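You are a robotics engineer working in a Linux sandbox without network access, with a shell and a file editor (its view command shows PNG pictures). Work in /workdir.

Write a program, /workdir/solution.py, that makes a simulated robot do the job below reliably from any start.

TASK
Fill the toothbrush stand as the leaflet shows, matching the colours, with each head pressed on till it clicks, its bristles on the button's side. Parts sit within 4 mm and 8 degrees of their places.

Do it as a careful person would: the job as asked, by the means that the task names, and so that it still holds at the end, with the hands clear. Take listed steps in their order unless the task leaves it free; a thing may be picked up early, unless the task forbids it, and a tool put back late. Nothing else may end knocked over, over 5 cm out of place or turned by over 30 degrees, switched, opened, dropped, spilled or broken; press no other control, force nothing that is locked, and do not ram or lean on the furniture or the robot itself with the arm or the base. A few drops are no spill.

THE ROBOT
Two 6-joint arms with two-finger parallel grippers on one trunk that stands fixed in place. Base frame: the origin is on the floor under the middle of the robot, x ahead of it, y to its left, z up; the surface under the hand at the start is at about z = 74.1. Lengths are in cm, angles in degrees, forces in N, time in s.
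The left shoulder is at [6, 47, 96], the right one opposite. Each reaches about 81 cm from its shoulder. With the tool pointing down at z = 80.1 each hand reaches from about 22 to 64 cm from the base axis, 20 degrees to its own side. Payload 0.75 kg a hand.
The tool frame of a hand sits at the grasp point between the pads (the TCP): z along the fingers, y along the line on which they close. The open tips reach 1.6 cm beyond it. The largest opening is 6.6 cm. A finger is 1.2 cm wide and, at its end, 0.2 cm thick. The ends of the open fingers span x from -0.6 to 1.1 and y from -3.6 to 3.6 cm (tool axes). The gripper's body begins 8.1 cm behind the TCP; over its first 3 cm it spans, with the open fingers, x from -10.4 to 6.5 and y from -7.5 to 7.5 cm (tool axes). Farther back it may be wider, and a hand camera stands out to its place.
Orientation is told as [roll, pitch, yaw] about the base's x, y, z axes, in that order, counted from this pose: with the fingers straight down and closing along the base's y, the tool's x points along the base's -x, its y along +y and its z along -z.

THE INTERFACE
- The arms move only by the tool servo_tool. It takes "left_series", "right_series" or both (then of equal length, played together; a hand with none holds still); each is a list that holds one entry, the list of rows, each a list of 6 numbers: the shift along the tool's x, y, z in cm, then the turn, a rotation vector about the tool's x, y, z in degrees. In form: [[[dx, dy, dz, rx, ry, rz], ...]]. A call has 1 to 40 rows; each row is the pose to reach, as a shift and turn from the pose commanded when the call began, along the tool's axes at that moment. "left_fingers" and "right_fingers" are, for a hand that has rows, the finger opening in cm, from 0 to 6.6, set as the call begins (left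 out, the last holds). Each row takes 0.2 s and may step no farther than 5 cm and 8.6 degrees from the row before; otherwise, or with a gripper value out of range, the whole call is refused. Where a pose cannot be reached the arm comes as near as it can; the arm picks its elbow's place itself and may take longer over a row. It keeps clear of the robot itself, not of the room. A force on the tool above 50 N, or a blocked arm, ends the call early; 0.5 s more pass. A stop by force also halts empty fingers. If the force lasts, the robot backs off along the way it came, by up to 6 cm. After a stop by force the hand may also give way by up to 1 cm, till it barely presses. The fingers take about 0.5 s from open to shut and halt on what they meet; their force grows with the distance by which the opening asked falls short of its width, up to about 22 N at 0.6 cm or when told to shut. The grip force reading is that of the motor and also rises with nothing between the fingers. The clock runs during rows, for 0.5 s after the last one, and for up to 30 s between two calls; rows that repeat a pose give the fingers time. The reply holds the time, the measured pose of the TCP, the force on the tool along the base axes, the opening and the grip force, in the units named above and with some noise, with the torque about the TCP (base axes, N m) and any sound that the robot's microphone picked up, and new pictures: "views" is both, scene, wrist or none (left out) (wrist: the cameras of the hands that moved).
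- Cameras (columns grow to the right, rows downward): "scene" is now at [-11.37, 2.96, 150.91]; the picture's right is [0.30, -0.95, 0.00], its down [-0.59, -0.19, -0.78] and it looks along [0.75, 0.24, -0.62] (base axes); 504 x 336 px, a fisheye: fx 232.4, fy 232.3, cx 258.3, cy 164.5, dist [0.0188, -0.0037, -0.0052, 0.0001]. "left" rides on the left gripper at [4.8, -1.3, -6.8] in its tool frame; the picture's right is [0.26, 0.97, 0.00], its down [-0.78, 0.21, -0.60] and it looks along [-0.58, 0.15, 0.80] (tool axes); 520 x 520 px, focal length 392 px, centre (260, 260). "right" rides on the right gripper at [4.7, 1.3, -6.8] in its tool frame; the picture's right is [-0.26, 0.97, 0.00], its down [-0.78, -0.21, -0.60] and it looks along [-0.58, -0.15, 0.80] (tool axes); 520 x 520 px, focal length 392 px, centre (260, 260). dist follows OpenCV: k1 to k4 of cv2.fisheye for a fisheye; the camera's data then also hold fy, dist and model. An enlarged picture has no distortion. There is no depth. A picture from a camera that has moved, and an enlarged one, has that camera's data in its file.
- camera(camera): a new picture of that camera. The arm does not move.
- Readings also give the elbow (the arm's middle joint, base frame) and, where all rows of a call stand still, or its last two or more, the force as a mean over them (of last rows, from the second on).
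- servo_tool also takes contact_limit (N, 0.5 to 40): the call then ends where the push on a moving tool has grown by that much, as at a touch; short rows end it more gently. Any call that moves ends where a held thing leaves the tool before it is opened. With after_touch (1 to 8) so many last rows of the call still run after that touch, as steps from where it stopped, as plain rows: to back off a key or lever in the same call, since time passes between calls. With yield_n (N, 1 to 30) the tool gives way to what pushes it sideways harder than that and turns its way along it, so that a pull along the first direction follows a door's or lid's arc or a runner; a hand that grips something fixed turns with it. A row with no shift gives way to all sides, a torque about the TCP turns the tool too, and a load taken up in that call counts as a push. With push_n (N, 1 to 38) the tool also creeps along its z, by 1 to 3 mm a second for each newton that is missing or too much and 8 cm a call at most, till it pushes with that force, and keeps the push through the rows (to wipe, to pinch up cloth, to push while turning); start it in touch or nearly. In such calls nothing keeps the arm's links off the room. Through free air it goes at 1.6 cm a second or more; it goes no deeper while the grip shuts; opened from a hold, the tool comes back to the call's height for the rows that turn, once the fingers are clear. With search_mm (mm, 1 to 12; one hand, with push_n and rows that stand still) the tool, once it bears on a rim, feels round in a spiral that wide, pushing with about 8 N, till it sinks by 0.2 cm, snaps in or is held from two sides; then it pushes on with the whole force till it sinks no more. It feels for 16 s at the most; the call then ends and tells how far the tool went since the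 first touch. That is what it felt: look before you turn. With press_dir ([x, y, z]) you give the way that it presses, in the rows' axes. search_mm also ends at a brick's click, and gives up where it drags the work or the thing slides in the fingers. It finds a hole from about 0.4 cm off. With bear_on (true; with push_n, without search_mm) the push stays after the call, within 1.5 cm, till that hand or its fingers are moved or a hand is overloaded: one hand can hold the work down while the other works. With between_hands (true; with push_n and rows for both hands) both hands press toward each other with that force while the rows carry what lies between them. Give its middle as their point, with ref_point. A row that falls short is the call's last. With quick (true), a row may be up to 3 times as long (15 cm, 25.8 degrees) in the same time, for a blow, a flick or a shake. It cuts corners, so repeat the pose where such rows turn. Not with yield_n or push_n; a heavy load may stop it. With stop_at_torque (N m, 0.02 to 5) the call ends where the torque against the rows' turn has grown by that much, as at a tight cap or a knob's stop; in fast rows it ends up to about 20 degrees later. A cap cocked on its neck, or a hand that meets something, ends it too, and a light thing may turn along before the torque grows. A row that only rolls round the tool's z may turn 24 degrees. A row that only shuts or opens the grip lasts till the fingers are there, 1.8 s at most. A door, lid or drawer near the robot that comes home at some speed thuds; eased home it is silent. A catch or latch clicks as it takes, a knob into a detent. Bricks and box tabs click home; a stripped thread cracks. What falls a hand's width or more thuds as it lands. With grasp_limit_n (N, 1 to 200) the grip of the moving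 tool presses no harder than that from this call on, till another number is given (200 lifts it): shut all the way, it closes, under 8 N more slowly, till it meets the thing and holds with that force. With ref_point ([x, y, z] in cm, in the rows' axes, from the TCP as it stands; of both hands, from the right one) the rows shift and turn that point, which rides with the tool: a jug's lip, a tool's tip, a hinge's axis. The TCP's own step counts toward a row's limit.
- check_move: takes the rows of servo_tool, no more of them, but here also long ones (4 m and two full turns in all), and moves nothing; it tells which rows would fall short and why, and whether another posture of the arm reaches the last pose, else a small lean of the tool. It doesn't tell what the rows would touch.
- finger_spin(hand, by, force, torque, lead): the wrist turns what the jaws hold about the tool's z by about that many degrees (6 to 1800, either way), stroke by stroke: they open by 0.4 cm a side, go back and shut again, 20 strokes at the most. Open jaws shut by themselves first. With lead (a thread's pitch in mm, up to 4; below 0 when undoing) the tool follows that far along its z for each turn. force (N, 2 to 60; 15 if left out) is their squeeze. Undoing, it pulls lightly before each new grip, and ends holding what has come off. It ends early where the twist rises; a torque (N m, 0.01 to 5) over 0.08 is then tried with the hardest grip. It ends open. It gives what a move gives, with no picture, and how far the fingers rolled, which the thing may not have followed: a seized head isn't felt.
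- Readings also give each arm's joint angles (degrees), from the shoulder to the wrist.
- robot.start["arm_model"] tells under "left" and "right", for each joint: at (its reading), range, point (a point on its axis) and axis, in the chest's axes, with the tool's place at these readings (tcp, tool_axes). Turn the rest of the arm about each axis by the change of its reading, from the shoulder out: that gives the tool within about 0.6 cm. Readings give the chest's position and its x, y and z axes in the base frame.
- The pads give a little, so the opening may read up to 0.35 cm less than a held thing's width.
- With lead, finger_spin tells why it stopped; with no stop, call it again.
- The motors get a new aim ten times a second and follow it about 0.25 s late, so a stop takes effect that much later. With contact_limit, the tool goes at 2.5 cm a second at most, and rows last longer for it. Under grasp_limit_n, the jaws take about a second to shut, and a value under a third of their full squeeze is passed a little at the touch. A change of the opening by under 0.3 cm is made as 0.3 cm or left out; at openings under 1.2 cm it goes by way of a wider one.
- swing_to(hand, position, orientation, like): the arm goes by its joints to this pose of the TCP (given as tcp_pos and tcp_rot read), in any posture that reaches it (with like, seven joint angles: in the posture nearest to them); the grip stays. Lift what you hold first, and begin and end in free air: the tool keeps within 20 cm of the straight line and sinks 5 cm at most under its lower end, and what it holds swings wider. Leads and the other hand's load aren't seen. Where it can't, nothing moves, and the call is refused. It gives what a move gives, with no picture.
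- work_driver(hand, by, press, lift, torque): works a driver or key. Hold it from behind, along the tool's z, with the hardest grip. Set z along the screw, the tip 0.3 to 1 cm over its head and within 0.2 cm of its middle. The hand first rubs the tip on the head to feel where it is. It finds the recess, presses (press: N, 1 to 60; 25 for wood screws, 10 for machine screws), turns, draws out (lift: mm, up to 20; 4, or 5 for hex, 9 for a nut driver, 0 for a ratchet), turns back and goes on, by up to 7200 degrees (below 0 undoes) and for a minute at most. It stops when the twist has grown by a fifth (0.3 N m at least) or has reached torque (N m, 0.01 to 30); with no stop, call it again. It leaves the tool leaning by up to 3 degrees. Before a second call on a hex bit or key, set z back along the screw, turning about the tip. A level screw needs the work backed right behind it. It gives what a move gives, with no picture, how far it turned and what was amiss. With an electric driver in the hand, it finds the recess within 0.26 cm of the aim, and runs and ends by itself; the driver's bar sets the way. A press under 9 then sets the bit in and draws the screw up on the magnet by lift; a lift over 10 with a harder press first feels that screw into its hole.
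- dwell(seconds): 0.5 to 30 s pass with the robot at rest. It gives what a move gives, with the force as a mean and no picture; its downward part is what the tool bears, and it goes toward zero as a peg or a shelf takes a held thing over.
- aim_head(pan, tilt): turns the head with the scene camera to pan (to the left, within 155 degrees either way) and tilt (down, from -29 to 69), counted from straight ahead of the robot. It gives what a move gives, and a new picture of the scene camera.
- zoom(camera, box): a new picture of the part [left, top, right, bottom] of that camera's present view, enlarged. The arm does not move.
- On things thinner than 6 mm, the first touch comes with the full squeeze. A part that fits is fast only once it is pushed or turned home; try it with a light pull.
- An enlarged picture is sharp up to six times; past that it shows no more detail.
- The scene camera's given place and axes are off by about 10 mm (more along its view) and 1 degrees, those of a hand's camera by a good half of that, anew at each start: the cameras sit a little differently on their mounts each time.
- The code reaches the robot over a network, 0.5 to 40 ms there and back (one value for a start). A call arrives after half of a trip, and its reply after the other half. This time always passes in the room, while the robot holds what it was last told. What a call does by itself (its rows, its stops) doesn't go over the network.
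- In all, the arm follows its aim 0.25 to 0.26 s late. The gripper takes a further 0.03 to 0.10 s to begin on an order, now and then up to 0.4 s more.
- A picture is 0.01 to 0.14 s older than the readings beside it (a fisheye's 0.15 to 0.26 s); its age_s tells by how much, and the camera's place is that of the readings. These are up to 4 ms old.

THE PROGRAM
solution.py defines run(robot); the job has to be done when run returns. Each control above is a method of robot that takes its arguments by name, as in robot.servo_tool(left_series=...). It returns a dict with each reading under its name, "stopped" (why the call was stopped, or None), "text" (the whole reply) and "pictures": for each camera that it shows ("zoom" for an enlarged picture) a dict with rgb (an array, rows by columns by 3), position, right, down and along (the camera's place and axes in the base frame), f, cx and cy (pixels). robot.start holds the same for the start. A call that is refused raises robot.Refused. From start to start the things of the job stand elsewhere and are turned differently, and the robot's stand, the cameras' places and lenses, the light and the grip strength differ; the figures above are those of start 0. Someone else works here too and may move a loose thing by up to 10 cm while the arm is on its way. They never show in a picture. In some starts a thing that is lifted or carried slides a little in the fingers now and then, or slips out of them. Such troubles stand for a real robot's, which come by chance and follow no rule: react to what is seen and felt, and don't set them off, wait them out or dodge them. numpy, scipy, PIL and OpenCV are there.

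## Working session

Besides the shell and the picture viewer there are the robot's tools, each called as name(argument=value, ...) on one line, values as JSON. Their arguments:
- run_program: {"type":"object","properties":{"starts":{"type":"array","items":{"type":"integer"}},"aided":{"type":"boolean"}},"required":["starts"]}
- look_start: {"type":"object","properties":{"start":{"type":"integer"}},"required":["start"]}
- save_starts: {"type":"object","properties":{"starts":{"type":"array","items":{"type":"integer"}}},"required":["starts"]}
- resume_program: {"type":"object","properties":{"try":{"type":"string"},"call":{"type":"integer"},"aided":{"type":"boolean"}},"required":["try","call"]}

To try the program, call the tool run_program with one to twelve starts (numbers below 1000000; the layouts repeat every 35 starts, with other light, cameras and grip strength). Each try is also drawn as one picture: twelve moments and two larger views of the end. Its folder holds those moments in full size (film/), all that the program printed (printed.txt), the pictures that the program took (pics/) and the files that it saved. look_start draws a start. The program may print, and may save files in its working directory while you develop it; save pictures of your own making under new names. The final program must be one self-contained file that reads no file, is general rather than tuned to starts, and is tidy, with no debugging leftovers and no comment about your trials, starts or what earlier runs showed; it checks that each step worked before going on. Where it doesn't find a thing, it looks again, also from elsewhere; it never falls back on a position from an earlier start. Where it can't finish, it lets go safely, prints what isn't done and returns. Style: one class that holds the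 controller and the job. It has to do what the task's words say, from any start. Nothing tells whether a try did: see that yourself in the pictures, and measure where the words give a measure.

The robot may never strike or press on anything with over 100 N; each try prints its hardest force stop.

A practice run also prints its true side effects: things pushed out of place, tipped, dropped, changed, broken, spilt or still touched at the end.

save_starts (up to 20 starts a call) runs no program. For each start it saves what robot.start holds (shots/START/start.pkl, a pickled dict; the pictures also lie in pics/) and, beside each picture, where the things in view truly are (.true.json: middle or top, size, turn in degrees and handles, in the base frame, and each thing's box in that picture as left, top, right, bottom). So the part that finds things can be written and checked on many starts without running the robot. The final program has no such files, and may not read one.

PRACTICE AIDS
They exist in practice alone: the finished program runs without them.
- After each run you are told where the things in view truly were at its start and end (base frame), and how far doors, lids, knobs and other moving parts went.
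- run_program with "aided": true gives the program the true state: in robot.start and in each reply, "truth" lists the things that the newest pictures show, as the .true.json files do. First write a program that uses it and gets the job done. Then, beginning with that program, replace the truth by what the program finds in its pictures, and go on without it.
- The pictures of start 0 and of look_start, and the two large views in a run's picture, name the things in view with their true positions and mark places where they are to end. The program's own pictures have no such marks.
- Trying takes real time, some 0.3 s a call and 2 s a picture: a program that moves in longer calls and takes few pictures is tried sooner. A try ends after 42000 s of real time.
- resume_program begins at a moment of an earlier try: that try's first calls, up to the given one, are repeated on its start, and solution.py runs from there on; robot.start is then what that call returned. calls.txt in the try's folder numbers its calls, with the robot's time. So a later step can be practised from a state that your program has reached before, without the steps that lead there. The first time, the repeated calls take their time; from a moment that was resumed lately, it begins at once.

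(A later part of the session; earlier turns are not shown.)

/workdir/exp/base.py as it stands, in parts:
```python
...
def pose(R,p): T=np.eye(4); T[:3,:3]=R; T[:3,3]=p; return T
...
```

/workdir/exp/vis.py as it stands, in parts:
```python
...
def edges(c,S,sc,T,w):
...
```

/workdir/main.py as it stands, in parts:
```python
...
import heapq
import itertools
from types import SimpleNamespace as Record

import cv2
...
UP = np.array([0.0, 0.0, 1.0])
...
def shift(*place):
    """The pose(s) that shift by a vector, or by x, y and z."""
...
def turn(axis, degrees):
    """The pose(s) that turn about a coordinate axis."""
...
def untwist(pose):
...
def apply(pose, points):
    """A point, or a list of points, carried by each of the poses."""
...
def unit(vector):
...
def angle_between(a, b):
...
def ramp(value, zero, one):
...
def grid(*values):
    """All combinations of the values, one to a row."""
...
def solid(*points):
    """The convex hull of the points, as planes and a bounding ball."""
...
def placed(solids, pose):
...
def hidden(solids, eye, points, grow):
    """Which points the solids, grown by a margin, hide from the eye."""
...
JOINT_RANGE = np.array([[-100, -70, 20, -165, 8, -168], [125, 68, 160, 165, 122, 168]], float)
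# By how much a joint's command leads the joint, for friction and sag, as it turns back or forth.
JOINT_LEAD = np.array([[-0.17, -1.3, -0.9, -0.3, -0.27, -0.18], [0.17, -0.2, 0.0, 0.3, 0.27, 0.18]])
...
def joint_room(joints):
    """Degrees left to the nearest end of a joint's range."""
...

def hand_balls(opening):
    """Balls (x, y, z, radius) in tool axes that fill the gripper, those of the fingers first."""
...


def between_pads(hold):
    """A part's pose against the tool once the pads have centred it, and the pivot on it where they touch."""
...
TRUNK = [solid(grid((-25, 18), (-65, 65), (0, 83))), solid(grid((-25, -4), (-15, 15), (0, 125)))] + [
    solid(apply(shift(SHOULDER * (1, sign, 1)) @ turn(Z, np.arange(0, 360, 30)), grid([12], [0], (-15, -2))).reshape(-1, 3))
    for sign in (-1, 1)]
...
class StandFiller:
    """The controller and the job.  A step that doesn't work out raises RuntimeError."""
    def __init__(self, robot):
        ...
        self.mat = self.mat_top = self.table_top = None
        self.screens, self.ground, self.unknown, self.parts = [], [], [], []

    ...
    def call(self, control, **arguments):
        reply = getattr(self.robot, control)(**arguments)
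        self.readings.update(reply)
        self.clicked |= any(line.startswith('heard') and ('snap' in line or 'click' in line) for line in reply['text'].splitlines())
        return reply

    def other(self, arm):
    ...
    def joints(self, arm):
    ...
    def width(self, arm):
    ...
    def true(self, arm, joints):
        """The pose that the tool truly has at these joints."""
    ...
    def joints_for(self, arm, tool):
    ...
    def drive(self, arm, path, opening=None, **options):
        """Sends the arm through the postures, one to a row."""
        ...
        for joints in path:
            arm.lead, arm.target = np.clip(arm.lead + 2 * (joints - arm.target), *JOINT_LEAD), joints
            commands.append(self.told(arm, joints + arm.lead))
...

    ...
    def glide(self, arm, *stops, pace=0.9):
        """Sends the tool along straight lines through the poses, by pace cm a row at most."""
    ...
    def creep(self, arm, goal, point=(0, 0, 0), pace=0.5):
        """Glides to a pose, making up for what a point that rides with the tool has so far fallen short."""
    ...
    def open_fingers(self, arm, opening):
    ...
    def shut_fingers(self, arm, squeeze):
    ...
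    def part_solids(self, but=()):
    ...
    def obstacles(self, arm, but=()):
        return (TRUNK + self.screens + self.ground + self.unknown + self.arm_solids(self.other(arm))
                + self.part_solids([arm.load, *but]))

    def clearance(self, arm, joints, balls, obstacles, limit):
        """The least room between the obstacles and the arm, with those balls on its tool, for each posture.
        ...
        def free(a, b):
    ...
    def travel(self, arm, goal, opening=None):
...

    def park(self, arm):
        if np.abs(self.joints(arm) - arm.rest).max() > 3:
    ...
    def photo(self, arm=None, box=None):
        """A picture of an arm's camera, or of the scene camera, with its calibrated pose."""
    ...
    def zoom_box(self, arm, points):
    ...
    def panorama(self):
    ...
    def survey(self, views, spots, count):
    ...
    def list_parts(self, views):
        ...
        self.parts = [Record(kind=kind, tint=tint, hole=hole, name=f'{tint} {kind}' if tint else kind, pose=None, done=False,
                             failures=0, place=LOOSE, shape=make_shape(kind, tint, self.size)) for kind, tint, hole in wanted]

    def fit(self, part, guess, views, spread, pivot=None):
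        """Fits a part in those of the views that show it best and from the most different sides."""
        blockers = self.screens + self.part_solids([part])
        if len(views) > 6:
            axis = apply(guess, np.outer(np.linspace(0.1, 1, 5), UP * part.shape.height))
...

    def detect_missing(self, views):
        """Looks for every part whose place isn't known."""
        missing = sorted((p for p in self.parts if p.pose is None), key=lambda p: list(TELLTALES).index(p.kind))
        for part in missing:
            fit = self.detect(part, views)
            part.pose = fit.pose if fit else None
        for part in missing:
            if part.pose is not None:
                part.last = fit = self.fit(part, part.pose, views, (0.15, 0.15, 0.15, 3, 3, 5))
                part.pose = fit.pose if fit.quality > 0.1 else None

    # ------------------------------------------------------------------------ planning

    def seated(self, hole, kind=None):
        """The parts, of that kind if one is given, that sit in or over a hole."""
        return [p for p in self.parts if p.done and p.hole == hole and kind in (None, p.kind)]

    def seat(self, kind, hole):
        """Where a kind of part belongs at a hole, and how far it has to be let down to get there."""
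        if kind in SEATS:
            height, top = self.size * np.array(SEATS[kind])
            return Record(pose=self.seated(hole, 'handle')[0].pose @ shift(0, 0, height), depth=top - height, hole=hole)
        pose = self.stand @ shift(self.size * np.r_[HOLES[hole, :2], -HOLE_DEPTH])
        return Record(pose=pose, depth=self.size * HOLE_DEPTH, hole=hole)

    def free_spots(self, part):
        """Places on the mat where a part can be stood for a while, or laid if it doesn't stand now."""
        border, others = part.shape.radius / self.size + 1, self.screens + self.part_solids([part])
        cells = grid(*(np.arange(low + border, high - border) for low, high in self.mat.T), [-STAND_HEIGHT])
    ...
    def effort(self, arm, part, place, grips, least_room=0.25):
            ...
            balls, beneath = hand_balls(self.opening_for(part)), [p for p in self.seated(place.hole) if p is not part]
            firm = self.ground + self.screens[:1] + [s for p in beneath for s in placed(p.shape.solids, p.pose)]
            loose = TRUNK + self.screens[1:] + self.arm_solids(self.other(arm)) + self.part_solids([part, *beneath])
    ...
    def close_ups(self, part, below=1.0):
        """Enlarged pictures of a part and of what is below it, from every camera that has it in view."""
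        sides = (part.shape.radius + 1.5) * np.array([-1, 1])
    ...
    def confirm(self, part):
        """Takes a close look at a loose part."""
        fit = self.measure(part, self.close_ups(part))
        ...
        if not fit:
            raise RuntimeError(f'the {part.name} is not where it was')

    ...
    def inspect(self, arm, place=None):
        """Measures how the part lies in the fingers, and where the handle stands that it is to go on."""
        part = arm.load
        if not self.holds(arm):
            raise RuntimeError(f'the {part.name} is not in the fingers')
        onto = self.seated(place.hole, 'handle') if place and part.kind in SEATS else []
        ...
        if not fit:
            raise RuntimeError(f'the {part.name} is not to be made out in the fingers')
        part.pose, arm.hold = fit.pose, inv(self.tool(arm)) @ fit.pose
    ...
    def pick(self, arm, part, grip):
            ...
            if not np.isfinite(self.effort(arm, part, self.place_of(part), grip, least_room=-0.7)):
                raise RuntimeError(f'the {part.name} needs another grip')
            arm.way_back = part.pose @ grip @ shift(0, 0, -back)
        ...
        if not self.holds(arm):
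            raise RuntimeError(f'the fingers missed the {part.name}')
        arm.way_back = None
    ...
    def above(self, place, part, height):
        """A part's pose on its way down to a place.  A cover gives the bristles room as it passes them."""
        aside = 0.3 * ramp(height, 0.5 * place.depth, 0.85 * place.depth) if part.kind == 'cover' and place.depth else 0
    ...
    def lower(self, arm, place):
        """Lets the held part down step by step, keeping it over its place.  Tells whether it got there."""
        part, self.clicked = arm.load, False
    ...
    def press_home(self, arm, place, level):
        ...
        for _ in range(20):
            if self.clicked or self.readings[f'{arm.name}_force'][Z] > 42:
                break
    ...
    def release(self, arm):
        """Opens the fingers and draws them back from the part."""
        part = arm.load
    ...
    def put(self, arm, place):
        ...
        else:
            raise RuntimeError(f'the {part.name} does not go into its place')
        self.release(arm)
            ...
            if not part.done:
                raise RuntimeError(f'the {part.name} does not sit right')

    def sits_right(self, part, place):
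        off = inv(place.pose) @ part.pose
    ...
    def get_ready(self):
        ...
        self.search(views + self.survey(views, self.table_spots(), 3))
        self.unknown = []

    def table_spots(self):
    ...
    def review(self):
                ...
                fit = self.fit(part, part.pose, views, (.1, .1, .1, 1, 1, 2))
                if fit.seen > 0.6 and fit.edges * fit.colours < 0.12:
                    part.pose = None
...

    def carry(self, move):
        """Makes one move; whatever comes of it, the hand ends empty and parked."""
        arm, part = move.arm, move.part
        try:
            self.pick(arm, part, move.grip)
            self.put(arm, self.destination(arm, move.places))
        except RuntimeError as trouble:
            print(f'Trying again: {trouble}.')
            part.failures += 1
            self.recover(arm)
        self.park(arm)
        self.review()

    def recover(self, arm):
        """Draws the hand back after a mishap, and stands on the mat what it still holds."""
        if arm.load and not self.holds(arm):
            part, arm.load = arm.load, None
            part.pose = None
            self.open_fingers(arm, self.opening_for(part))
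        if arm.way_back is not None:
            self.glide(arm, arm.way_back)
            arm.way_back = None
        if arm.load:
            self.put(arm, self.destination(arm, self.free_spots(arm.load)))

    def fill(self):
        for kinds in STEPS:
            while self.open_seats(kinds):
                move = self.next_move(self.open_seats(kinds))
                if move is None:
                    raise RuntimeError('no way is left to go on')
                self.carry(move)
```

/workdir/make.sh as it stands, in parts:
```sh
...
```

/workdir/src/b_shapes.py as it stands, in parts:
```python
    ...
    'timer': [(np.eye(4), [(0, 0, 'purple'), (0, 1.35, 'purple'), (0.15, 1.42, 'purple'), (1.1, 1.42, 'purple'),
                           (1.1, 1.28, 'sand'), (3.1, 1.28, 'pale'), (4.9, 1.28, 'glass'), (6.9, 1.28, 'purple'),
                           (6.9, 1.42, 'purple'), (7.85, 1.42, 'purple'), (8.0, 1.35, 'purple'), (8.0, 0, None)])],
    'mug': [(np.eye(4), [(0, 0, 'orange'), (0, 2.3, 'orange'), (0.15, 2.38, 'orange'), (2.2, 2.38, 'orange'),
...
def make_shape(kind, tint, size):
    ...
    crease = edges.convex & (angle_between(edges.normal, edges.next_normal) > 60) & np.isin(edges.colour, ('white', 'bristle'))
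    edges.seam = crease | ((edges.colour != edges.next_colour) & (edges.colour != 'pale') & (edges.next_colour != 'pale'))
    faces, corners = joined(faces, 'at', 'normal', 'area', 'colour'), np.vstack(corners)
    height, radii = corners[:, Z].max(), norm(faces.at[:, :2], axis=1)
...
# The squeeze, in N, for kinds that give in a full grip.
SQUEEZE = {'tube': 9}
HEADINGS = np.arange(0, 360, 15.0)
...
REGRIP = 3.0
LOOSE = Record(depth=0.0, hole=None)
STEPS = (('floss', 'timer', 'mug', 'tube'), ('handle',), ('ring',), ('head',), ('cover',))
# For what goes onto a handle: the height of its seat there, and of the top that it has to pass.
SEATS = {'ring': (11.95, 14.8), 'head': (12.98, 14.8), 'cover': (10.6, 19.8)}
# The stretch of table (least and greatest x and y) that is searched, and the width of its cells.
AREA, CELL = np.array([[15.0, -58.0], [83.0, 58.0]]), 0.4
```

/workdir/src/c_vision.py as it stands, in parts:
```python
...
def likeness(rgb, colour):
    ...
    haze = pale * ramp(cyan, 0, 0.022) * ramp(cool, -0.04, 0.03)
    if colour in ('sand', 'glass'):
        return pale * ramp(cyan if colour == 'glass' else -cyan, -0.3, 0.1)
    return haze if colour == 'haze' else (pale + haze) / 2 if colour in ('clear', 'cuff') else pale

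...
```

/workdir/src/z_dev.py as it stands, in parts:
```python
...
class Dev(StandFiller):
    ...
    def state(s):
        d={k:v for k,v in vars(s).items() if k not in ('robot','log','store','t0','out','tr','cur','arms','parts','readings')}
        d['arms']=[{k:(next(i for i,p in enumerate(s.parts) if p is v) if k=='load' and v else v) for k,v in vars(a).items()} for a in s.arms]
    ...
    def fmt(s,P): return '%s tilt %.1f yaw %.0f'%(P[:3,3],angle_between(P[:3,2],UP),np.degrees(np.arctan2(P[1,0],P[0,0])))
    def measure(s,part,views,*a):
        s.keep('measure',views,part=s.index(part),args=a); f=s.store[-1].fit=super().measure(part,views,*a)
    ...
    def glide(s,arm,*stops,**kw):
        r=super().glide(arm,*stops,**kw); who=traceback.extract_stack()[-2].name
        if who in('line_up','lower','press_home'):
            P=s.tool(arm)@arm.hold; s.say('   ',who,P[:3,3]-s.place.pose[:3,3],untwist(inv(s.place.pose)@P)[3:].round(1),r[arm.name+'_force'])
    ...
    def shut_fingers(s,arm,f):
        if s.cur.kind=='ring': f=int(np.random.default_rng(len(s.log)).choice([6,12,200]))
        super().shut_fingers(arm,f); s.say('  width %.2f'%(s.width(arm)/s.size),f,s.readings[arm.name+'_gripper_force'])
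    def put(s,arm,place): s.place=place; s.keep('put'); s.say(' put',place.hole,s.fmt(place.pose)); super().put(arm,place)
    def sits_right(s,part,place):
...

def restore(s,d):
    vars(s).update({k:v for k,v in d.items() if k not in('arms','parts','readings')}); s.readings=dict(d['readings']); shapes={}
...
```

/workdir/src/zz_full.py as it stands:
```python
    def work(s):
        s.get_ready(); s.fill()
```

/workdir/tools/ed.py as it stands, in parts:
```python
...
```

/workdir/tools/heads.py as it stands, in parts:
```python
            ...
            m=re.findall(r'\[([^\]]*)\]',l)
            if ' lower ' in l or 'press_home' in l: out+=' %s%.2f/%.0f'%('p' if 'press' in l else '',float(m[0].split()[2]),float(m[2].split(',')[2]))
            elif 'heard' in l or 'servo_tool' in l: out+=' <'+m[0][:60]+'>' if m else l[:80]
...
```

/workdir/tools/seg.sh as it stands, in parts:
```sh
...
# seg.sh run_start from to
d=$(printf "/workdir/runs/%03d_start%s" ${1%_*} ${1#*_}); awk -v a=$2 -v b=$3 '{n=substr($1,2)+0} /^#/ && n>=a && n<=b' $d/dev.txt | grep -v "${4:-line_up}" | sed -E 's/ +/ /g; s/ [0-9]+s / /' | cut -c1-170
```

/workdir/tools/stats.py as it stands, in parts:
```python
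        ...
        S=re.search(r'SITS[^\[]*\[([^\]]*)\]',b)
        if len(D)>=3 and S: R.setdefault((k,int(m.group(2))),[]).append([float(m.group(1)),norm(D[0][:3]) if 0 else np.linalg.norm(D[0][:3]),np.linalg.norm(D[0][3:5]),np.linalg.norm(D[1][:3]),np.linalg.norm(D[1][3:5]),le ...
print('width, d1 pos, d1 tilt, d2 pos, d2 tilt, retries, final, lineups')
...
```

```bash
cd /workdir && export OMP_NUM_THREADS=1 OPENBLAS_NUM_THREADS=1 && python3 - <<'E'
import sys; sys.path.insert(0,'/workdir/tools')
from ev import *
for e in events(R(18),'timer'):
    if e.tag=='set': continue
    s,V=revive(e.d,e); p=s.parts[e.part]; P=e.fit.pose; o=[]
    for v in V:
        ends=apply(P,s.size*grid([0],[0],(1.7,2.1,2.5,6.3,5.9,5.5))); px=project(v,ends); eye=v.pose[:3,3]
        ok=in_frame(v,px,3)&~hidden(v.robot+s.screens+s.part_solids([p]),eye,ends,.2); ang=angle_between(eye-ends[0],P[:3,2])
        if ok[:3].any() and ok[3:].any() and 45<ang<135:
            c=np.log(sample(blur(v.colours,2),px)+10); d=c[:3][ok[:3]].mean(0)-c[3:][ok[3:]].mean(0); o.append('%d:%+d/%+d'%(ang,100*(d[0]-d[1]),100*(d[2]-d[1])))
    print(e.tag[0],' '.join(o),end=' | ')
E
tools/seg.sh 18_6 70 330 | grep "CARRY\|SITS\|put"
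```

```text
r 52:-3/-16 | r 52:-3/-14 | h 53:-2/-13 | h  | r 45:-5/-16 | r 45:-4/-11 | h 46:+4/-1 | h 64:+9/+2 46:+9/+1 | r 67:+2/-6 | r 67:+2/-7 | h 68:+4/-1 | h  | r 48:-13/-33 49:-2/-14 67:+6/-1 | r 50:+5/-1 67:+5/-1 | h 49:+7/+0 | h 50:+7/-1 | r 57:-8/-19 | r 57:-8/-19 | h 59:-30/-52 | h  | r  | r  | h  | h  | r 55:+13/-3 64:+2/-4 | r 56:+14/-4 64:+1/-5 | h 55:+12/-3 65:+4/-1 | h 54:+9/+3 | r 67:+1/-5 | r 67:+0/-3 | h  | h  | r 47:-13/-34 48:+0/-9 67:+1/-8 | r 52:+6/+1 67:+1/-8 | h 53:+6/+0 | h 53:+5/+1 60:-4/-20 | r 61:+12/+0 68:+3/+0 | r 64:+11/-1 67:+2/-1 | h 65:+7/+2 68:+4/+0 | h 64:+12/+2 | #78 CARRY timer left cost 0.2 grip h5.1 tilt 15 from [29.29 9.24 73.91] tilt 0.3 yaw 3
#92 put 6 [52.34 7.71 75.2 ] tilt 0.0 yaw 12
#108 SITS timer True [ 0.07 -0.08 -0.04 0.01 -0.29 0.66]
#121 CARRY tube left cost 1.4 grip h4.6 tilt 30 from [41.63 39.81 74.89] tilt 0.3 yaw -164
#136 put 4 [49.76 19.76 75.2 ] tilt 0.0 yaw -168
#150 SITS tube True [ 0. -0.09 -0.03 0.07 -0.75 0.64]
#164 CARRY mug right cost 1.9 grip h7.2 tilt 38 from [ 50.45 -22.13 74.65] tilt 0.8 yaw 2
#178 put 7 [53.63 1.68 75.2 ] tilt 0.0 yaw -33
#193 SITS mug True [-0.01 0.01 -0.03 0. -0.35 -0.12]
#206 CARRY floss right cost 9.1 grip h4.0 tilt 45 from [ 40.88 -22.46 75.67] tilt 89.9 yaw -84
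#221 put None [38.72 12.29 74.7 ] tilt 0.0 yaw 42
#248 CARRY floss left cost 2.0 grip h4.2 tilt 15 from [38.83 12.31 74.83] tilt 0.1 yaw 44
#262 put 5 [51.05 13.73 75.2 ] tilt 0.0 yaw 177
#281 SITS floss False [-0.18 -0.29 -0.2 -0.45 -0.01 2.04]
#295 CARRY floss left cost 3.2 grip h4.6 tilt 10 from [51.25 14.01 75. ] tilt 0.5 yaw 179
#310 put 5 [51.05 13.73 75.2 ] tilt 0.0 yaw 177
#326 SITS floss True [-0.06 0.12 0. 0.03 -0.29 0.77]
```

```bash
cd /workdir && export OMP_NUM_THREADS=1 OPENBLAS_NUM_THREADS=1 && python3 - <<'E'
import sys; sys.path.insert(0,'tools')
from ed import sub
sub('c',"""    if colour in ('sand', 'glass'):
        return pale * ramp(cyan if colour == 'glass' else -cyan, -0.3, 0.1)
""","")
sub('b',"""(1.1, 1.28, 'sand'), (3.1, 1.28, 'pale'), (4.9, 1.28, 'glass'), (6.9, 1.28, 'purple'),
                           (6.9, 1.42, 'purple'), (7.85, 1.42, 'purple'), (8.0,""","""(1.1, 1.28, 'glass'), (6.9, 1.28, 'purple'), (6.9, 1.42, 'purple'), (7.85, 1.42, 'purple'),
                           (8.0,""",
"    edges.seam = crease | ((edges.colour != edges.next_colour) & (edges.colour != 'pale') & (edges.next_colour != 'pale'))\n","    edges.seam = crease | (edges.colour != edges.next_colour)\n",
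"SQUEEZE = {'tube': 9}","SQUEEZE = {'tube': 15, 'ring': 12}",
"LOOSE = Record(depth=0.0, hole=None)\n","""LOOSE = Record(depth=0.0, hole=None)
PEG = [solid(grid((-0.3, 0.3), (-0.3, 0.3), (0, 1)))]
# How far a part is likely to be, and how far it may be, from where it is taken to be: along and about three axes.
PLAY = {'loose': ((0.2, 0.2, 0.2, 2.5, 2.5, 5), (0.6, 0.6, 0.6, 10, 10, 10)),
        'held': ((0.2, 0.004, 0.2, 0.5, 2.5, 2.5), (0.6, 0.012, 0.6, 2, 10, 10)),
        'seated': ((0.07, 0.07, 0.04, 0.3, 0.3, 2), (0.6, 0.6, 0.3, 3, 3, 10))}
""")
sub('a',("# By how much a joint's command leads","WIDEST,"),"",
"def hand_balls(opening):",'''def joint_lead(joints):
    """By how much each joint's command has to lead it, for friction and sag, as it turns back and forth."""
    forearm = abs(np.sin(np.radians(joints[1] + joints[2])))
    whole = max(0.62 * np.sin(np.radians(joints[1] + 11)) + 0.38 * forearm, 0)
    return np.array([[-0.17, -0.23 - 2.3 * whole, -0.15 - 0.7 * forearm, -0.25, -0.3, -0.15],
                     [0.17, 0.12 - 0.67 * whole, 0.0, 0.3, 0.18, 0.22]])


def hand_balls(opening):''',
"import itertools\n","import itertools\nfrom contextlib import suppress\n")
sub('d',"np.clip(arm.lead + 2 * (joints - arm.target), *JOINT_LEAD)","np.clip(arm.lead + 5 * (joints - arm.target), *joint_lead(joints))",
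"        reply = getattr(self.robot, control)(**arguments)\n","""        try:
            reply = getattr(self.robot, control)(**arguments)
        except self.robot.Refused as refusal:
            raise RuntimeError(f'{control} was refused ({refusal})') from refusal
""",
"self.screens, self.ground, self.unknown, self.parts = [], [], [], []","self.screens, self.ground, self.pegs, self.unknown = [], [], [], []\n        self.parts, self.faults = [], []",
"(TRUNK + self.screens + self.ground + self.unknown +","(TRUNK + self.screens + self.ground + self.pegs + self.unknown +",
"    def park(self, arm):",'''    def rise(self, arm):
        """Goes straight up over everything that may stand on the table, as far as the arm can."""
        path = self.joints_for(arm, shift(0, 0, np.arange(0, self.mat_top + 20 - self.aim(arm)[Z, 3], 1.5)) @ self.aim(arm))
        if len(path):
            room = self.clearance(arm, path, hand_balls(self.width(arm)), self.obstacles(arm), 1.0)
            steps = np.cumprod((joint_room(path) > 0) & (room > room[0] - 0.3)).sum()
            if steps > 1:
                self.glide(arm, self.true(arm, path[steps - 1]))

    def park(self, arm):''')
sub('g',"self.screens + self.part_solids([part])\n        cells","self.screens + self.pegs + self.part_solids([part])\n        cells",
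"firm = self.ground + self.screens[:1] +","firm = self.ground + self.pegs + self.screens[:1] +")
sub('f',("        for part in missing:\n            if part.pose is not None:",None),'''        for part in missing:
            if part.pose is not None:
                fit = self.fit(part, part.pose, views, (0.15, 0.15, 0.15, 3, 3, 5))
                part.pose, part.place, part.ends_sure = fit.pose, LOOSE, 0.0
                self.tell_ends(part, views)
                if fit.quality < 0.16:
                    part.pose = None

    def foot_evidence(self, part, pose, views):
        """What speaks for a cover's cuff, or a timer's reddish sand, being at the foot of this pose."""
        if part.kind == 'cover':
            return self.fit(part, pose, views, (0.3, 0.3, 0.3, 3, 3, 5)).quality
        bulbs, blockers = apply(pose, np.outer((2.1, 5.9), self.size * UP)), self.screens + self.part_solids([part])
        return sum(np.log(sample(blur(view.colours, 2), project(view, bulbs))[0] + 10) @ (1, -0.55, -0.45) for view in views
                   if (in_frame(view, project(view, bulbs), 3) & ~hidden(blockers + view.robot, view.pose[:3, 3], bulbs, 0.2)).all())

    def tell_ends(self, part, views):
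        """Weighs up which way round a cover or timer lies.  Tells whether its pose had to be turned over."""
        if part.kind not in ('cover', 'timer') or self.stands(part):
            return False
        turned = part.pose @ shift(part.shape.height * UP) @ turn(X, 180)
        sure = part.ends_sure + self.foot_evidence(part, part.pose, views) - self.foot_evidence(part, turned, views)
        part.pose, part.ends_sure = turned if sure < 0 else part.pose, abs(sure)
        return sure < 0
''',
"failures=0, place=LOOSE, shape=make_shape(kind, tint, self.size)) for kind, tint, hole in wanted]","failures=0, ends_sure=0.0, place=LOOSE, shape=make_shape(kind, tint, self.size))\n                      for kind, tint, hole in wanted]")
E
cat > src/h_handle.py <<'E'

    # ------------------------------------------------------------------------ taking and setting down

    def close_ups(self, part, below=1.0):
        """Enlarged pictures of a part and of what is below it, from every camera that has it in view."""
        sides = (part.shape.radius + 1.5) * np.array([-1, 1])
        points = apply(part.pose, grid(sides, sides, (-below, part.shape.height + 1)))
        boxes = [(arm, self.zoom_box(arm, points)) for arm in (None, *self.arms)]
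        return [self.photo(arm, box) for arm, box in boxes if box is not None]

    def measure(self, part, views, state='loose', pivot=None):
        """Fits a part's pose near where it is taken to be.  Tells whether the views show it there."""
        near, wide = PLAY[state]
        best = self.fit(part, part.pose, views, near, pivot)
        for _ in range(3):
            fit = self.fit(part, self.fit(part, best.pose, views, wide, pivot).pose, views, near, pivot)
            if fit.quality < best.quality + 0.03:
                break
            best = fit
        if best.quality > 0.2:
            part.pose = best.pose
        return best.quality > 0.2

    def confirm(self, part):
        """Takes a close look at a loose part."""
        views = self.close_ups(part)
        if not self.measure(part, views):
            part.pose = None
            raise RuntimeError(f'the {part.name} is not where it was')
        if self.tell_ends(part, views):
            raise RuntimeError(f'the {part.name} lies the other way round')

    def holds(self, arm):
        least, most = self.size * np.array(GRIPS[arm.load.kind][1])
        return least < self.width(arm) < most

    def inspect(self, arm, place=None):
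        """Measures how the part lies in the fingers, and where the handle stands that it is to go on."""
        part = arm.load
        if not self.holds(arm):
            raise RuntimeError(f'the {part.name} is not in the fingers')
        onto = self.seated(place.hole, 'handle') if place and part.kind in SEATS else []
        hold, pivot = between_pads(arm.hold)
        part.pose = self.tool(arm) @ hold
        views = self.close_ups(part, place.depth + 15 if onto else 1.0)
        if not self.measure(part, views, 'held', pivot):
            raise RuntimeError(f'the {part.name} is not to be made out in the fingers')
        arm.hold = inv(self.tool(arm)) @ part.pose
        for handle in onto:
            before = inv(handle.pose)
            if not self.measure(handle, views, 'seated', np.eye(4)):
                raise RuntimeError(f'the {handle.name} is not to be made out in the stand')
            for rider in self.seated(place.hole):
                if rider is not handle:
                    rider.pose = handle.pose @ before @ rider.pose
            place.pose = self.seat(part.kind, place.hole).pose @ turn(Z, place.heading)

    def pick(self, arm, part, grip):
        back = self.way_out(part, grip)
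        self.travel(arm, self.joints_for(arm, part.pose @ grip @ shift(0, 0, -back)), self.opening_for(part))
        for short in (1.0, 0.0):
            self.confirm(part)
            if not np.isfinite(self.effort(arm, part, self.place_of(part), grip, least_room=-0.7)):
                raise RuntimeError(f'the {part.name} needs another grip')
            arm.way_back = part.pose @ grip @ shift(0, 0, -back)
            self.creep(arm, part.pose @ grip @ shift(0, 0, -short))
        self.shut_fingers(arm, SQUEEZE.get(part.kind, 200))
        arm.load, arm.hold = part, inv(self.tool(arm)) @ part.pose
        if not self.holds(arm):
            raise RuntimeError(f'the fingers missed the {part.name}')
        self.lift(arm)
        self.inspect(arm)

    def lift(self, arm):
        """Draws the gripped part straight up.  Where it jams, it is eased back and drawn anew."""
        part, start = arm.load, self.tool(arm)
        for _ in range(4):
            self.glide(arm, shift(2 * UP) @ start, pace=0.5)
            if self.tool(arm)[Z, 3] - start[Z, 3] > 1:
                break
            self.glide(arm, start)
        else:
            self.release(arm)
            raise RuntimeError(f'the {part.name} does not come loose')
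        arm.way_back = None
        self.glide(arm, shift((part.place.depth + LIFT) * UP) @ start, pace=0.6)
        part.place = LOOSE

    def foot(self, arm):
        return (self.tool(arm) @ arm.hold)[:3, 3]

    def above(self, place, part, height):
        """A part's pose on its way down to a place.  A cover gives the bristles room as it passes them."""
        aside = 0.3 * ramp(height, 0.5 * place.depth, 0.85 * place.depth) if part.kind == 'cover' and place.depth else 0
        return shift(height * UP) @ place.pose @ shift(apply(turn(Z, -place.heading), (-aside, 0, 0)))

    def hover(self, arm, place):
        """Brings the held part just over its place.  The joints stick, so each try comes from above anew."""
        goal = self.above(place, arm.load, place.depth + HOVER)
        aim = shift(0.25 * UP) @ goal @ inv(arm.hold)
        sideways = 0.4 * unit(np.cross(UP, goal[:3, 3] - arm.base[:3, 3]))
        for attempt in range(7 if place.depth else 2):
            self.glide(arm, shift((LIFT - HOVER) * UP + sideways) @ aim, aim, pace=0.6)
            miss = goal[:3, 3] - self.foot(arm)
            if norm(miss[:2]) < (0.05 + 0.01 * attempt if place.depth else 0.5) and abs(miss[Z]) < 0.3:
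                return
            aim = shift(miss * (1 if attempt < 2 else 0.7)) @ aim

    def line_up(self, arm, place):
        """Corrects the held part's pose till the pictures show it right over its place."""
        part = arm.load
        for _ in range(3 if place.depth else 1):
            self.inspect(arm, place)
            miss = inv(self.above(place, part, place.depth + HOVER)) @ part.pose
            if norm(miss[:2, 3]) < 0.11 and abs(miss[Z, 3]) < 0.5 and self.askew(part, miss) < 2:
                return
            if not np.isfinite(self.effort(arm, part, place, inv(arm.hold), least_room=-0.7)):
                raise RuntimeError(f'the {part.name} has slid in the fingers')
            arm.way_back = self.above(place, part, place.depth + LIFT) @ inv(arm.hold)
            self.hover(arm, place)

    def lower(self, arm, place):
        """Lets the held part down step by step, keeping it over its place.  Tells whether it got there."""
        level = place.pose[Z, 3] + self.aim(arm)[Z, 3] - self.foot(arm)[Z]
        for height in np.linspace(place.depth + HOVER, -0.15, int(place.depth / 1.1) + 3)[1:]:
            miss = (self.above(place, arm.load, height)[:3, 3] - self.foot(arm)).clip(-0.3, 0.3)
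            self.glide(arm, shift(*0.7 * miss[:2], level + height - self.aim(arm)[Z, 3]) @ self.aim(arm), pace=0.4)
            if self.foot(arm)[Z] - place.pose[Z, 3] > height + 0.9:
                return False
        return True

    def press(self, arm, place, free):
        """Presses a head straight down till it clicks, sticks or has missed the shaft, and eases off.

        free is the aim at which the hand, bearing on nothing, would hold the head in its seat.
        """
        straight = place.pose @ inv(arm.hold)
        with suppress(RuntimeError):
            for _ in range(30):
                tool = self.tool(arm)
                height = tool[Z, 3] - straight[Z, 3]
                strain = free[Z, 3] + height - self.aim(arm)[Z, 3]
                on_the_tip = height > place.depth - 0.25 and strain > 1.2
                if self.clicked or on_the_tip or height < -0.6 or self.readings[f'{arm.name}_force'][Z] > 40:
                    break
                bent = self.joints_for(arm, shift(height * UP) @ straight) - self.joints_for(arm, tool)
                self.glide(arm, shift((-0.4 if strain > 0.5 else -0.7) * UP) @ self.true(arm, arm.target + 0.6 * bent), pace=0.5)
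        self.glide(arm, shift((self.tool(arm)[Z, 3] - straight[Z, 3] - 0.6) * UP) @ free, pace=0.5)

    def press_on(self, arm, place):
        """Presses the held head onto its shaft, again if it doesn't click.  Tells whether it is on the shaft."""
        self.clicked, free = False, shift(place.pose[:3, 3] - self.foot(arm)) @ self.aim(arm)
        for _ in range(3):
            self.press(arm, place, free)
            if self.clicked:
                return True
            with suppress(RuntimeError):
                self.inspect(arm, place)
            off = self.foot(arm) - place.pose[:3, 3]
            if norm(off[:2]) > 0.4 or off[Z] > place.depth - 0.4:
                return False
        self.faults.append(f"the head on the {self.seated(place.hole, 'handle')[0].name} was not heard to click")
        return True

    def release(self, arm):
        """Opens the fingers and draws them back from the part."""
        part = arm.load
        part.pose, arm.load = self.tool(arm) @ arm.hold, None
        arm.way_back = shift(0.3 * UP) @ self.tool(arm) @ shift(0, 0, -self.way_out(part, inv(arm.hold)))
        self.open_fingers(arm, self.opening_for(part))
        self.draw_back(arm)

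    def draw_back(self, arm):
        way_back, arm.way_back = arm.way_back, None
        if way_back is not None:
            self.glide(arm, way_back, pace=0.7)

    def put(self, arm, place, by_sight=True):
        part = arm.load
        fast = part.kind == 'head' and place.hole is not None
        self.travel(arm, self.joints_for(arm, self.above(place, part, place.depth + LIFT) @ inv(arm.hold)))
        for _ in range(4):
            (self.line_up if by_sight else self.hover)(arm, place)
            if (self.press_on if fast else self.lower)(arm, place):
                break
            self.draw_back(arm)
        else:
            raise RuntimeError(f'the {part.name} does not go into its place')
        part.place = place
        if fast:
            part.hole, part.done = place.hole, True
        self.release(arm)
        self.check_place(part, place)

    def askew(self, part, off):
        """By how much a part is turned against its place, so far as that matters for its kind."""
        return norm(untwist(off)[3:]) if part.kind in KEYED else angle_between(off[:3, 2], UP)

    def check_place(self, part, place):
        """Looks whether a part that was let go sits as it should."""
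        part.pose = place.pose
        found = self.measure(part, self.close_ups(part))
        off = inv(place.pose) @ part.pose
        right = found and norm(off[:3, 3]) < 0.35 and self.askew(part, off) < 6.5
        if part.done:
            if not right:
                self.faults.append(f"the head on the {self.seated(place.hole, 'handle')[0].name} may sit askew")
        elif right and place.hole is not None:
            part.hole, part.done = place.hole, True
        elif not found or place.hole is not None:
            part.pose = part.pose if found else None
            raise RuntimeError(f'the {part.name} does not sit right')
E
python3 - <<'E'
import sys; sys.path.insert(0,'tools')
from ed import sub
sub('i',"        self.unknown = []\n","""        self.pegs = [s for part in self.parts if part.kind == 'head' and part.pose is not None for s in placed(PEG, part.pose)]
        self.unknown = []
""",
"fit.edges * fit.colours < 0.12","fit.edges * fit.colours < 0.15",
("    def carry(self, move):",None),'''    def carry(self, move):
        """Makes one move; whatever comes of it, the hand ends empty and parked."""
        arm, part = move.arm, move.part
        try:
            self.pick(arm, part, move.grip)
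            self.put(arm, self.destination(arm, move.places))
            self.park(arm)
        except RuntimeError as trouble:
            print(f'Trying again: {trouble}.')
            part.failures += 1
            self.recover(arm)
        self.review()

    def recover(self, arm):
        """Draws the hand back after a mishap, stands on the mat what it still holds, and parks it."""
        for attempt in range(5):
            try:
                if arm.load and not self.holds(arm):
                    part, arm.load = arm.load, None
                    part.pose = None
                    self.open_fingers(arm, self.opening_for(part))
                self.draw_back(arm)
                self.rise(arm)
                if arm.load:
                    self.put(arm, self.destination(arm, self.free_spots(arm.load)), by_sight=attempt == 0)
                return self.park(arm)
            except RuntimeError as trouble:
                print(f'Trying again: {trouble}.')
        raise RuntimeError(f'the {arm.name} hand does not get clear')

    def fill(self):
        """Goes through the leaflet's steps in their order."""
        for kinds in STEPS:
            looks_left = 2
            while seats := self.open_seats(kinds):
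                move = self.next_move(seats)
                if move:
                    self.carry(move)
                elif looks_left:
                    looks_left -= 1
                    self.search_anew(kinds)
                else:
                    raise RuntimeError('no way is left to go on')

    def search_anew(self, kinds):
        """Forgets the places of the loose parts of these kinds and looks for them from all sides."""
        views = [self.panorama()]
        views += self.survey(views, self.table_spots(), 4)
        for part in self.parts:
            if part.kind in kinds and not part.done:
                part.pose = None
        self.search(views)

    def let_go(self, arm):
        """Lets what a hand holds straight down till it touches, and opens the fingers."""
        height = apply(self.tool(arm) @ arm.hold, arm.load.shape.corners)[:, Z].min() - self.table_top
        with suppress(RuntimeError):
            self.drive(arm, self.joints_for(arm, shift(0, 0, -np.linspace(0, height, 40)) @ self.aim(arm)), contact_limit=10)
        with suppress(RuntimeError):
            self.release(arm)
            self.park(arm)

    def work(self):
        try:
            self.get_ready()
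            self.fill()
        except RuntimeError as trouble:
            self.faults.append(str(trouble))
            for arm in self.arms:
                if arm.load:
                    self.let_go(arm)
        self.faults += [f'the {part.name} is not in its place' for part in self.parts if not part.done]
        print(f"Not done: {'; '.join(self.faults)}." if self.faults else 'The stand is filled.')


def run(robot):
    StandFiller(robot).work()
''')
sub('z',("    def measure(s,part,views,*a):","    def detect_missing"),'''    def fit(s,*a):
        f=super().fit(*a); s.fits=getattr(s,'fits',[])[-9:]+[f]; return f
    def measure(s,part,views,*a):
        s.keep('measure',views,part=s.index(part),args=a); P=part.pose; s.fits=[]; ok=super().measure(part,views,*a)
        f=next((f for f in s.fits if f.pose is part.pose),None) or max(s.fits,key=lambda f:f.quality); s.store[-1].fit=f if ok else None
        s.say('  measure',part.name,len(views),'d' if ok else 'NONE',untwist(inv(P)@f.pose),'e%.2f c%.2f s%.1f'%(f.edges,f.colours,f.seen))
        return ok
    def tell_ends(s,part,views):
        r=super().tell_ends(part,views)
        if part.ends_sure and not s.stands(part): s.say('  ends',part.name,r,'%.2f'%part.ends_sure)
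        return r
''',
"'tr','cur','arms'","'tr','cur','fits','arms'",
"if who in('line_up','lower','press_home'):","if who=='lift': s.say('    lift',s.tool(arm)[:3,3]-s.p0,r[arm.name+'_force'])\n        if who in('hover','lower','press'):",
"        if s.cur.kind=='ring': f=int(np.random.default_rng(len(s.log)).choice([6,12,200]))\n        super().shut_fingers(arm,f);","        super().shut_fingers(arm,f); s.p0=s.tool(arm)[:3,3];",
"def put(s,arm,place): s.place=place; s.keep('put'); s.say(' put',place.hole,s.fmt(place.pose)); super().put(arm,place)","def put(s,arm,place,**k): s.place=place; s.keep('put'); s.say(' put',place.hole,s.fmt(place.pose)); super().put(arm,place,**k)",
("    def sits_right","def restore"),'''    def check_place(s,part,place):
        try: super().check_place(part,place)
        finally:
            if place.hole is not None: s.say(' SITS',part.name,part.done,None if part.pose is None else untwist(inv(place.pose)@part.pose))

''')
open('src/zz_full.py','w').write("    def work(s):\n        super().work(); s.say('END',s.faults)\n")
E
sed -i 's/{4:-line_up}/{4:-hover}/' tools/seg.sh; sed -i "s/b.count('line_up')/b.count('hover')/" tools/stats.py; sed -i "s/'press_home' in l/' press ' in l/" tools/heads.py; ./make.sh full; cat tools/shape.py
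```

```text
import sys; sys.path.insert(0,'/workdir/tools')
from ev import *
import main
def refine(kind,build,x,E,rounds=4):
    x=np.array(x,float); D=[(e,)+revive(e.d,e) for e in E]
    for it in range(rounds):
        H=np.eye(len(x))/.1**2; b=np.zeros(len(x)); q=[]; cache={}
        for e,s,V in D:
            p=s.parts[e.part]; key=(s.size,p.tint)
            if key not in cache:
                sh=[]
                for dx in np.r_[np.eye(len(x))*1e-5,[0*x]]: main.BODIES[kind]=build(*(x+dx)); sh.append(make_shape(kind,p.tint,s.size))
                cache[key]=sh[-1],np.stack([(a.edges.at-sh[-1].edges.at)/1e-5 if len(a.edges.at)==len(sh[-1].edges.at) else 0*sh[-1].edges.at for a in sh[:-1]],-1)
            p.shape,dP=cache[key]; f=s.fit(p,e.fit.pose,V,(.1,.1,.1,1.5,1.5,5)); e.fit=f; q.append(f.edges); bl=s.screens+s.part_solids([p]); S=[]
            for v in V:
                l=outline(p.shape,f.pose,v,bl)
                if len(l.points)<4: continue
                i=norm(apply(inv(f.pose),l.points)[:,None]-p.shape.edges.at,axis=2).argmin(1)
                slope=np.c_[l.normal,((v.centre-l.pixels)/v.f*l.normal).sum(1)]@v.pose[:3,:3].T@f.pose[:3,:3]; S.append(np.einsum('ni,nik->nk',slope,dP[i]))
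            m=gather_marks(p.shape,f.pose,np.eye(4),V,bl,.2)
            if m is None: continue
            S=np.vstack(S); mer=m.merit*np.exp(-.5*(m.offset/(m.noise[:,None]*(1.8 if it<2 else 1.2)))**2); k=mer.argmax(1); r=m.offset[range(len(k)),k]; w=.1*mer.max(1)*m.weight/m.noise**2
            A=m.follow; K=A.T*w@A+np.diag(np.r_[.1,.1,.1,2,2,5,[.03]*(A.shape[1]-6)]**-2); C=S.T*w@A
            H+=S.T*w@S-C@inv(K)@C.T; b+=S.T*w@r-C@inv(K)@(A.T*w@r)
        print(it,'edges %.3f'%np.mean(q),x.round(3).tolist()); x=x+1.3*np.linalg.solve(H,b)
    print('final',x.round(3).tolist(),'\n   sd',np.sqrt(np.diag(inv(H))).round(3).tolist())
    if kind in('head','handle'): err=np.array([yaw(inv(e.state['stand'])@e.fit.pose) for e in E if e.tag=='rest']); print('yaw',err.std(),np.sort(err).round(1)[[0,1,2,-3,-2,-1]])
def good(kind,k=1): return [e for e in events(R(18),kind) if e.fit and e.fit.edges>.4 and e.n<1000][::k]
I=np.eye(4)
if __name__=='__main__':
  for kind in sys.argv[1:]:
    if kind=='head': refine('head',lambda a,b,c,d,e,f,g,h,i,j,k,l,m,n:[(I,[(0,0,'white'),(0,a,'white'),(b,c,'white'),(2.5,m,'white'),(4.0,n,'white'),(d,e,'white'),(5.8,f,'white'),(5.8,0,None)]),
       (shift(0,0,g)@SIDEWAYS,[(h,0,'white'),(h,i,'white'),(j,i,'white'),(j,k,'bristle'),(l,k,'bristle'),(l,0,None)])],[.74,1.01,.74,4.95,.37,.33,6.24,-.29,.57,.23,.52,.95,.6,.46],[e for e in good('head') if e.tag!='held'])
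    if kind=='handle': refine('handle',lambda a,b,c,d,e,f,g,h,i,j,k,l,m,n,o,p:[(I,[(0,0,'tint'),(0,1.26,'tint'),(.2,a,'tint'),(b,a,'tint'),(b,c,'white'),(d,c,'white'),(e,f,'white'),(e,g,'white'),(h,g,'white'),(i,j,'white'),(i,k,'metal'),(l-.2,k,'metal'),(l,m,'metal'),(l,0,None)]),
       (shift(0,0,n)@SIDEWAYS,[(1.36,0,'button'),(1.36,o,'button'),(p,o,'button'),(p,0,None)])] if not main.SPLIT_HEIGHTS.update(handle=(b,e,i)) else 0,[1.43,10.6,1.17,11.65,12,.93,.52,12.78,12.98,.4,.2,14.8,.08,8.8,.52,1.48],[e for e in good('handle') if e.tag!='held'][::2])
    if kind=='cover': refine('cover',lambda a,b,c,d,e,f,g:[(I,[(.8,a,'cuff'),(0,a,'cuff'),(0,b,'cuff'),(g,b,'clear'),(g+.05,c,'clear'),(d,c,'clear'),(e,f,'clear'),(e,0,None)])],[1.27,1.47,1.43,9.31,9.6,1.24,.8],good('cover'))
    if kind=='ring': refine('ring',lambda a,b,c:[(I,[(.45,a,'tint'),(0,a,'tint'),(0,b,'tint'),(c,b,'tint'),(c,a,'tint'),(.45,a,None)])],[.57,.89,.89],[e for e in good('ring') if e.tag!='held'][::2])
    if kind=='tube': refine('tube',lambda a,b,c,d,e,f,g,h,i,j,k,l,m,n,o:[(I,[(0,0,'red'),(0,1.5,'red'),(.15,a,'red'),(b,a,'red'),(b,c,'white'),(3.1,(n,o),'white'),(4.5,(d,e),'white'),(6.5,(l,m),'white'),(8.5,(f,g),'white'),(11.81,(h,i),'white'),(j,(.08,k),'white'),(j,0,None)])] if not main.SPLIT_HEIGHTS.update(tube=(b,)) else 0,[1.57,2.21,1.45,1.46,1.58,.97,1.9,.2,2.15,12.8,2.2,1.22,1.74,1.45,1.5],[e for e in good('tube') if e.tag!='held'],6)
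```

```bash
cd /workdir && export OMP_NUM_THREADS=1 OPENBLAS_NUM_THREADS=1 && cat >> tools/shape.py <<'E'
    G=lambda k:[e for e in events(R(18),k) if e.fit and e.fit.edges>.3 and e.tag!='held']
    if kind=='floss': refine('floss',lambda a,b,c,d,e,f,g,h:[(I,[(0,0,'teal'),(0,a,'teal'),(h,b,'teal'),(c,b,'white'),(d,e,'white'),(f,g,'white'),(f,0,None)])],[1.73,1.82,3.55,4.53,1.82,4.8,1.53,.15],G('floss'),6)
    if kind=='timer': refine('timer',lambda a,b,c,d,e,f,g:[(I,[(0,0,'purple'),(0,a,'purple'),(g,b,'purple'),(c,b,'purple'),(c,d,'glass'),(e,d,'purple'),(e,b,'purple'),(f-g,b,'purple'),(f,a,'purple'),(f,0,None)])],[1.35,1.42,1.1,1.28,6.9,8,.15],G('timer'),6)
    if kind=='mug': refine('mug',lambda a,b,c,d,e,f:[(I,[(0,0,'orange'),(0,a,'orange'),(.15,b,'orange'),(2.2,c,'orange'),(d,e,'orange'),(d,f,'orange'),(.4,2.2,'orange'),(.4,0,None)])],[2.3,2.38,2.38,7.5,2.74,2.51],G('mug'),6)
E
(python3 tools/shape.py floss | tail -8 > /tmp/1.txt &  python3 tools/shape.py timer mug | grep -v "^[1-4]" > /tmp/2.txt; wait); cat /tmp/1.txt /tmp/2.txt
```

```text
0 edges 0.521 [1.73, 1.82, 3.55, 4.53, 1.82, 4.8, 1.53, 0.15]
1 edges 0.539 [1.784, 1.824, 3.501, 4.525, 1.837, 4.758, 1.548, 0.068]
2 edges 0.538 [1.796, 1.823, 3.495, 4.522, 1.836, 4.748, 1.538, 0.043]
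3 edges 0.538 [1.803, 1.823, 3.489, 4.522, 1.835, 4.746, 1.528, 0.038]
4 edges 0.537 [1.806, 1.823, 3.485, 4.521, 1.835, 4.745, 1.514, 0.034]
5 edges 0.537 [1.808, 1.823, 3.482, 4.519, 1.835, 4.745, 1.507, 0.029]
final [1.811, 1.823, 3.48, 4.516, 1.835, 4.743, 1.504, 0.029] 
   sd [0.018, 0.004, 0.017, 0.019, 0.008, 0.033, 0.054, 0.033]
0 edges 0.652 [1.35, 1.42, 1.1, 1.28, 6.9, 8.0, 0.15]
5 edges 0.665 [1.339, 1.421, 1.139, 1.28, 6.892, 8.003, 0.075]
final [1.335, 1.421, 1.145, 1.28, 6.895, 8.008, 0.077] 
   sd [0.026, 0.005, 0.084, 0.1, 0.017, 0.024, 0.019]
0 edges 0.580 [2.3, 2.38, 2.38, 7.5, 2.74, 2.51]
5 edges 0.599 [2.33, 2.389, 2.385, 7.502, 2.759, 2.556]
final [2.325, 2.39, 2.386, 7.509, 2.76, 2.556] 
   sd [0.023, 0.013, 0.016, 0.018, 0.006, 0.012]
```

```bash
cd /workdir && python3 - <<'E'
import sys; sys.path.insert(0,'tools')
from ed import sub
sub('b',"(0, 1.73, 'teal'), (0.15, 1.82, 'teal'), (3.55, 1.82, 'white'),\n                           (4.53, 1.82, 'white'), (4.8, 1.53, 'white'), (4.8, 0, None)","(0, 1.79, 'teal'), (0.05, 1.83, 'teal'), (3.5, 1.83, 'white'),\n                           (4.53, 1.83, 'white'), (4.77, 1.52, 'white'), (4.77, 0, None)",
"(0, 1.35, 'purple'), (0.15, 1.42","(0, 1.34, 'purple'), (0.08, 1.42","(7.85, 1.42, 'purple'), (8.0, 1.35","(7.92, 1.42, 'purple'), (8.0, 1.34",
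"(7.5, 2.74, 'orange'), (7.5, 2.51,","(7.5, 2.76, 'orange'), (7.5, 2.55,","(0, 2.3, 'orange'), (0.15, 2.38, 'orange'), (2.2, 2.38,","(0, 2.33, 'orange'), (0.15, 2.39, 'orange'), (2.2, 2.39,")
E
./make.sh full; rm -rf runs/015* runs/016* runs/019*
```

```text
Traceback (most recent call last):
  File "<stdin>", line 3, in <module>
  File "/workdir/tools/ed.py", line 8, in sub
    assert s.count(a)==1,(p,a,s.count(a)); s=s.replace(a,b)
           ^^^^^^^^^^^^^
AssertionError: ('/workdir/src/b_shapes.py', "(7.85, 1.42, 'purple'), (8.0, 1.35", 0)
```

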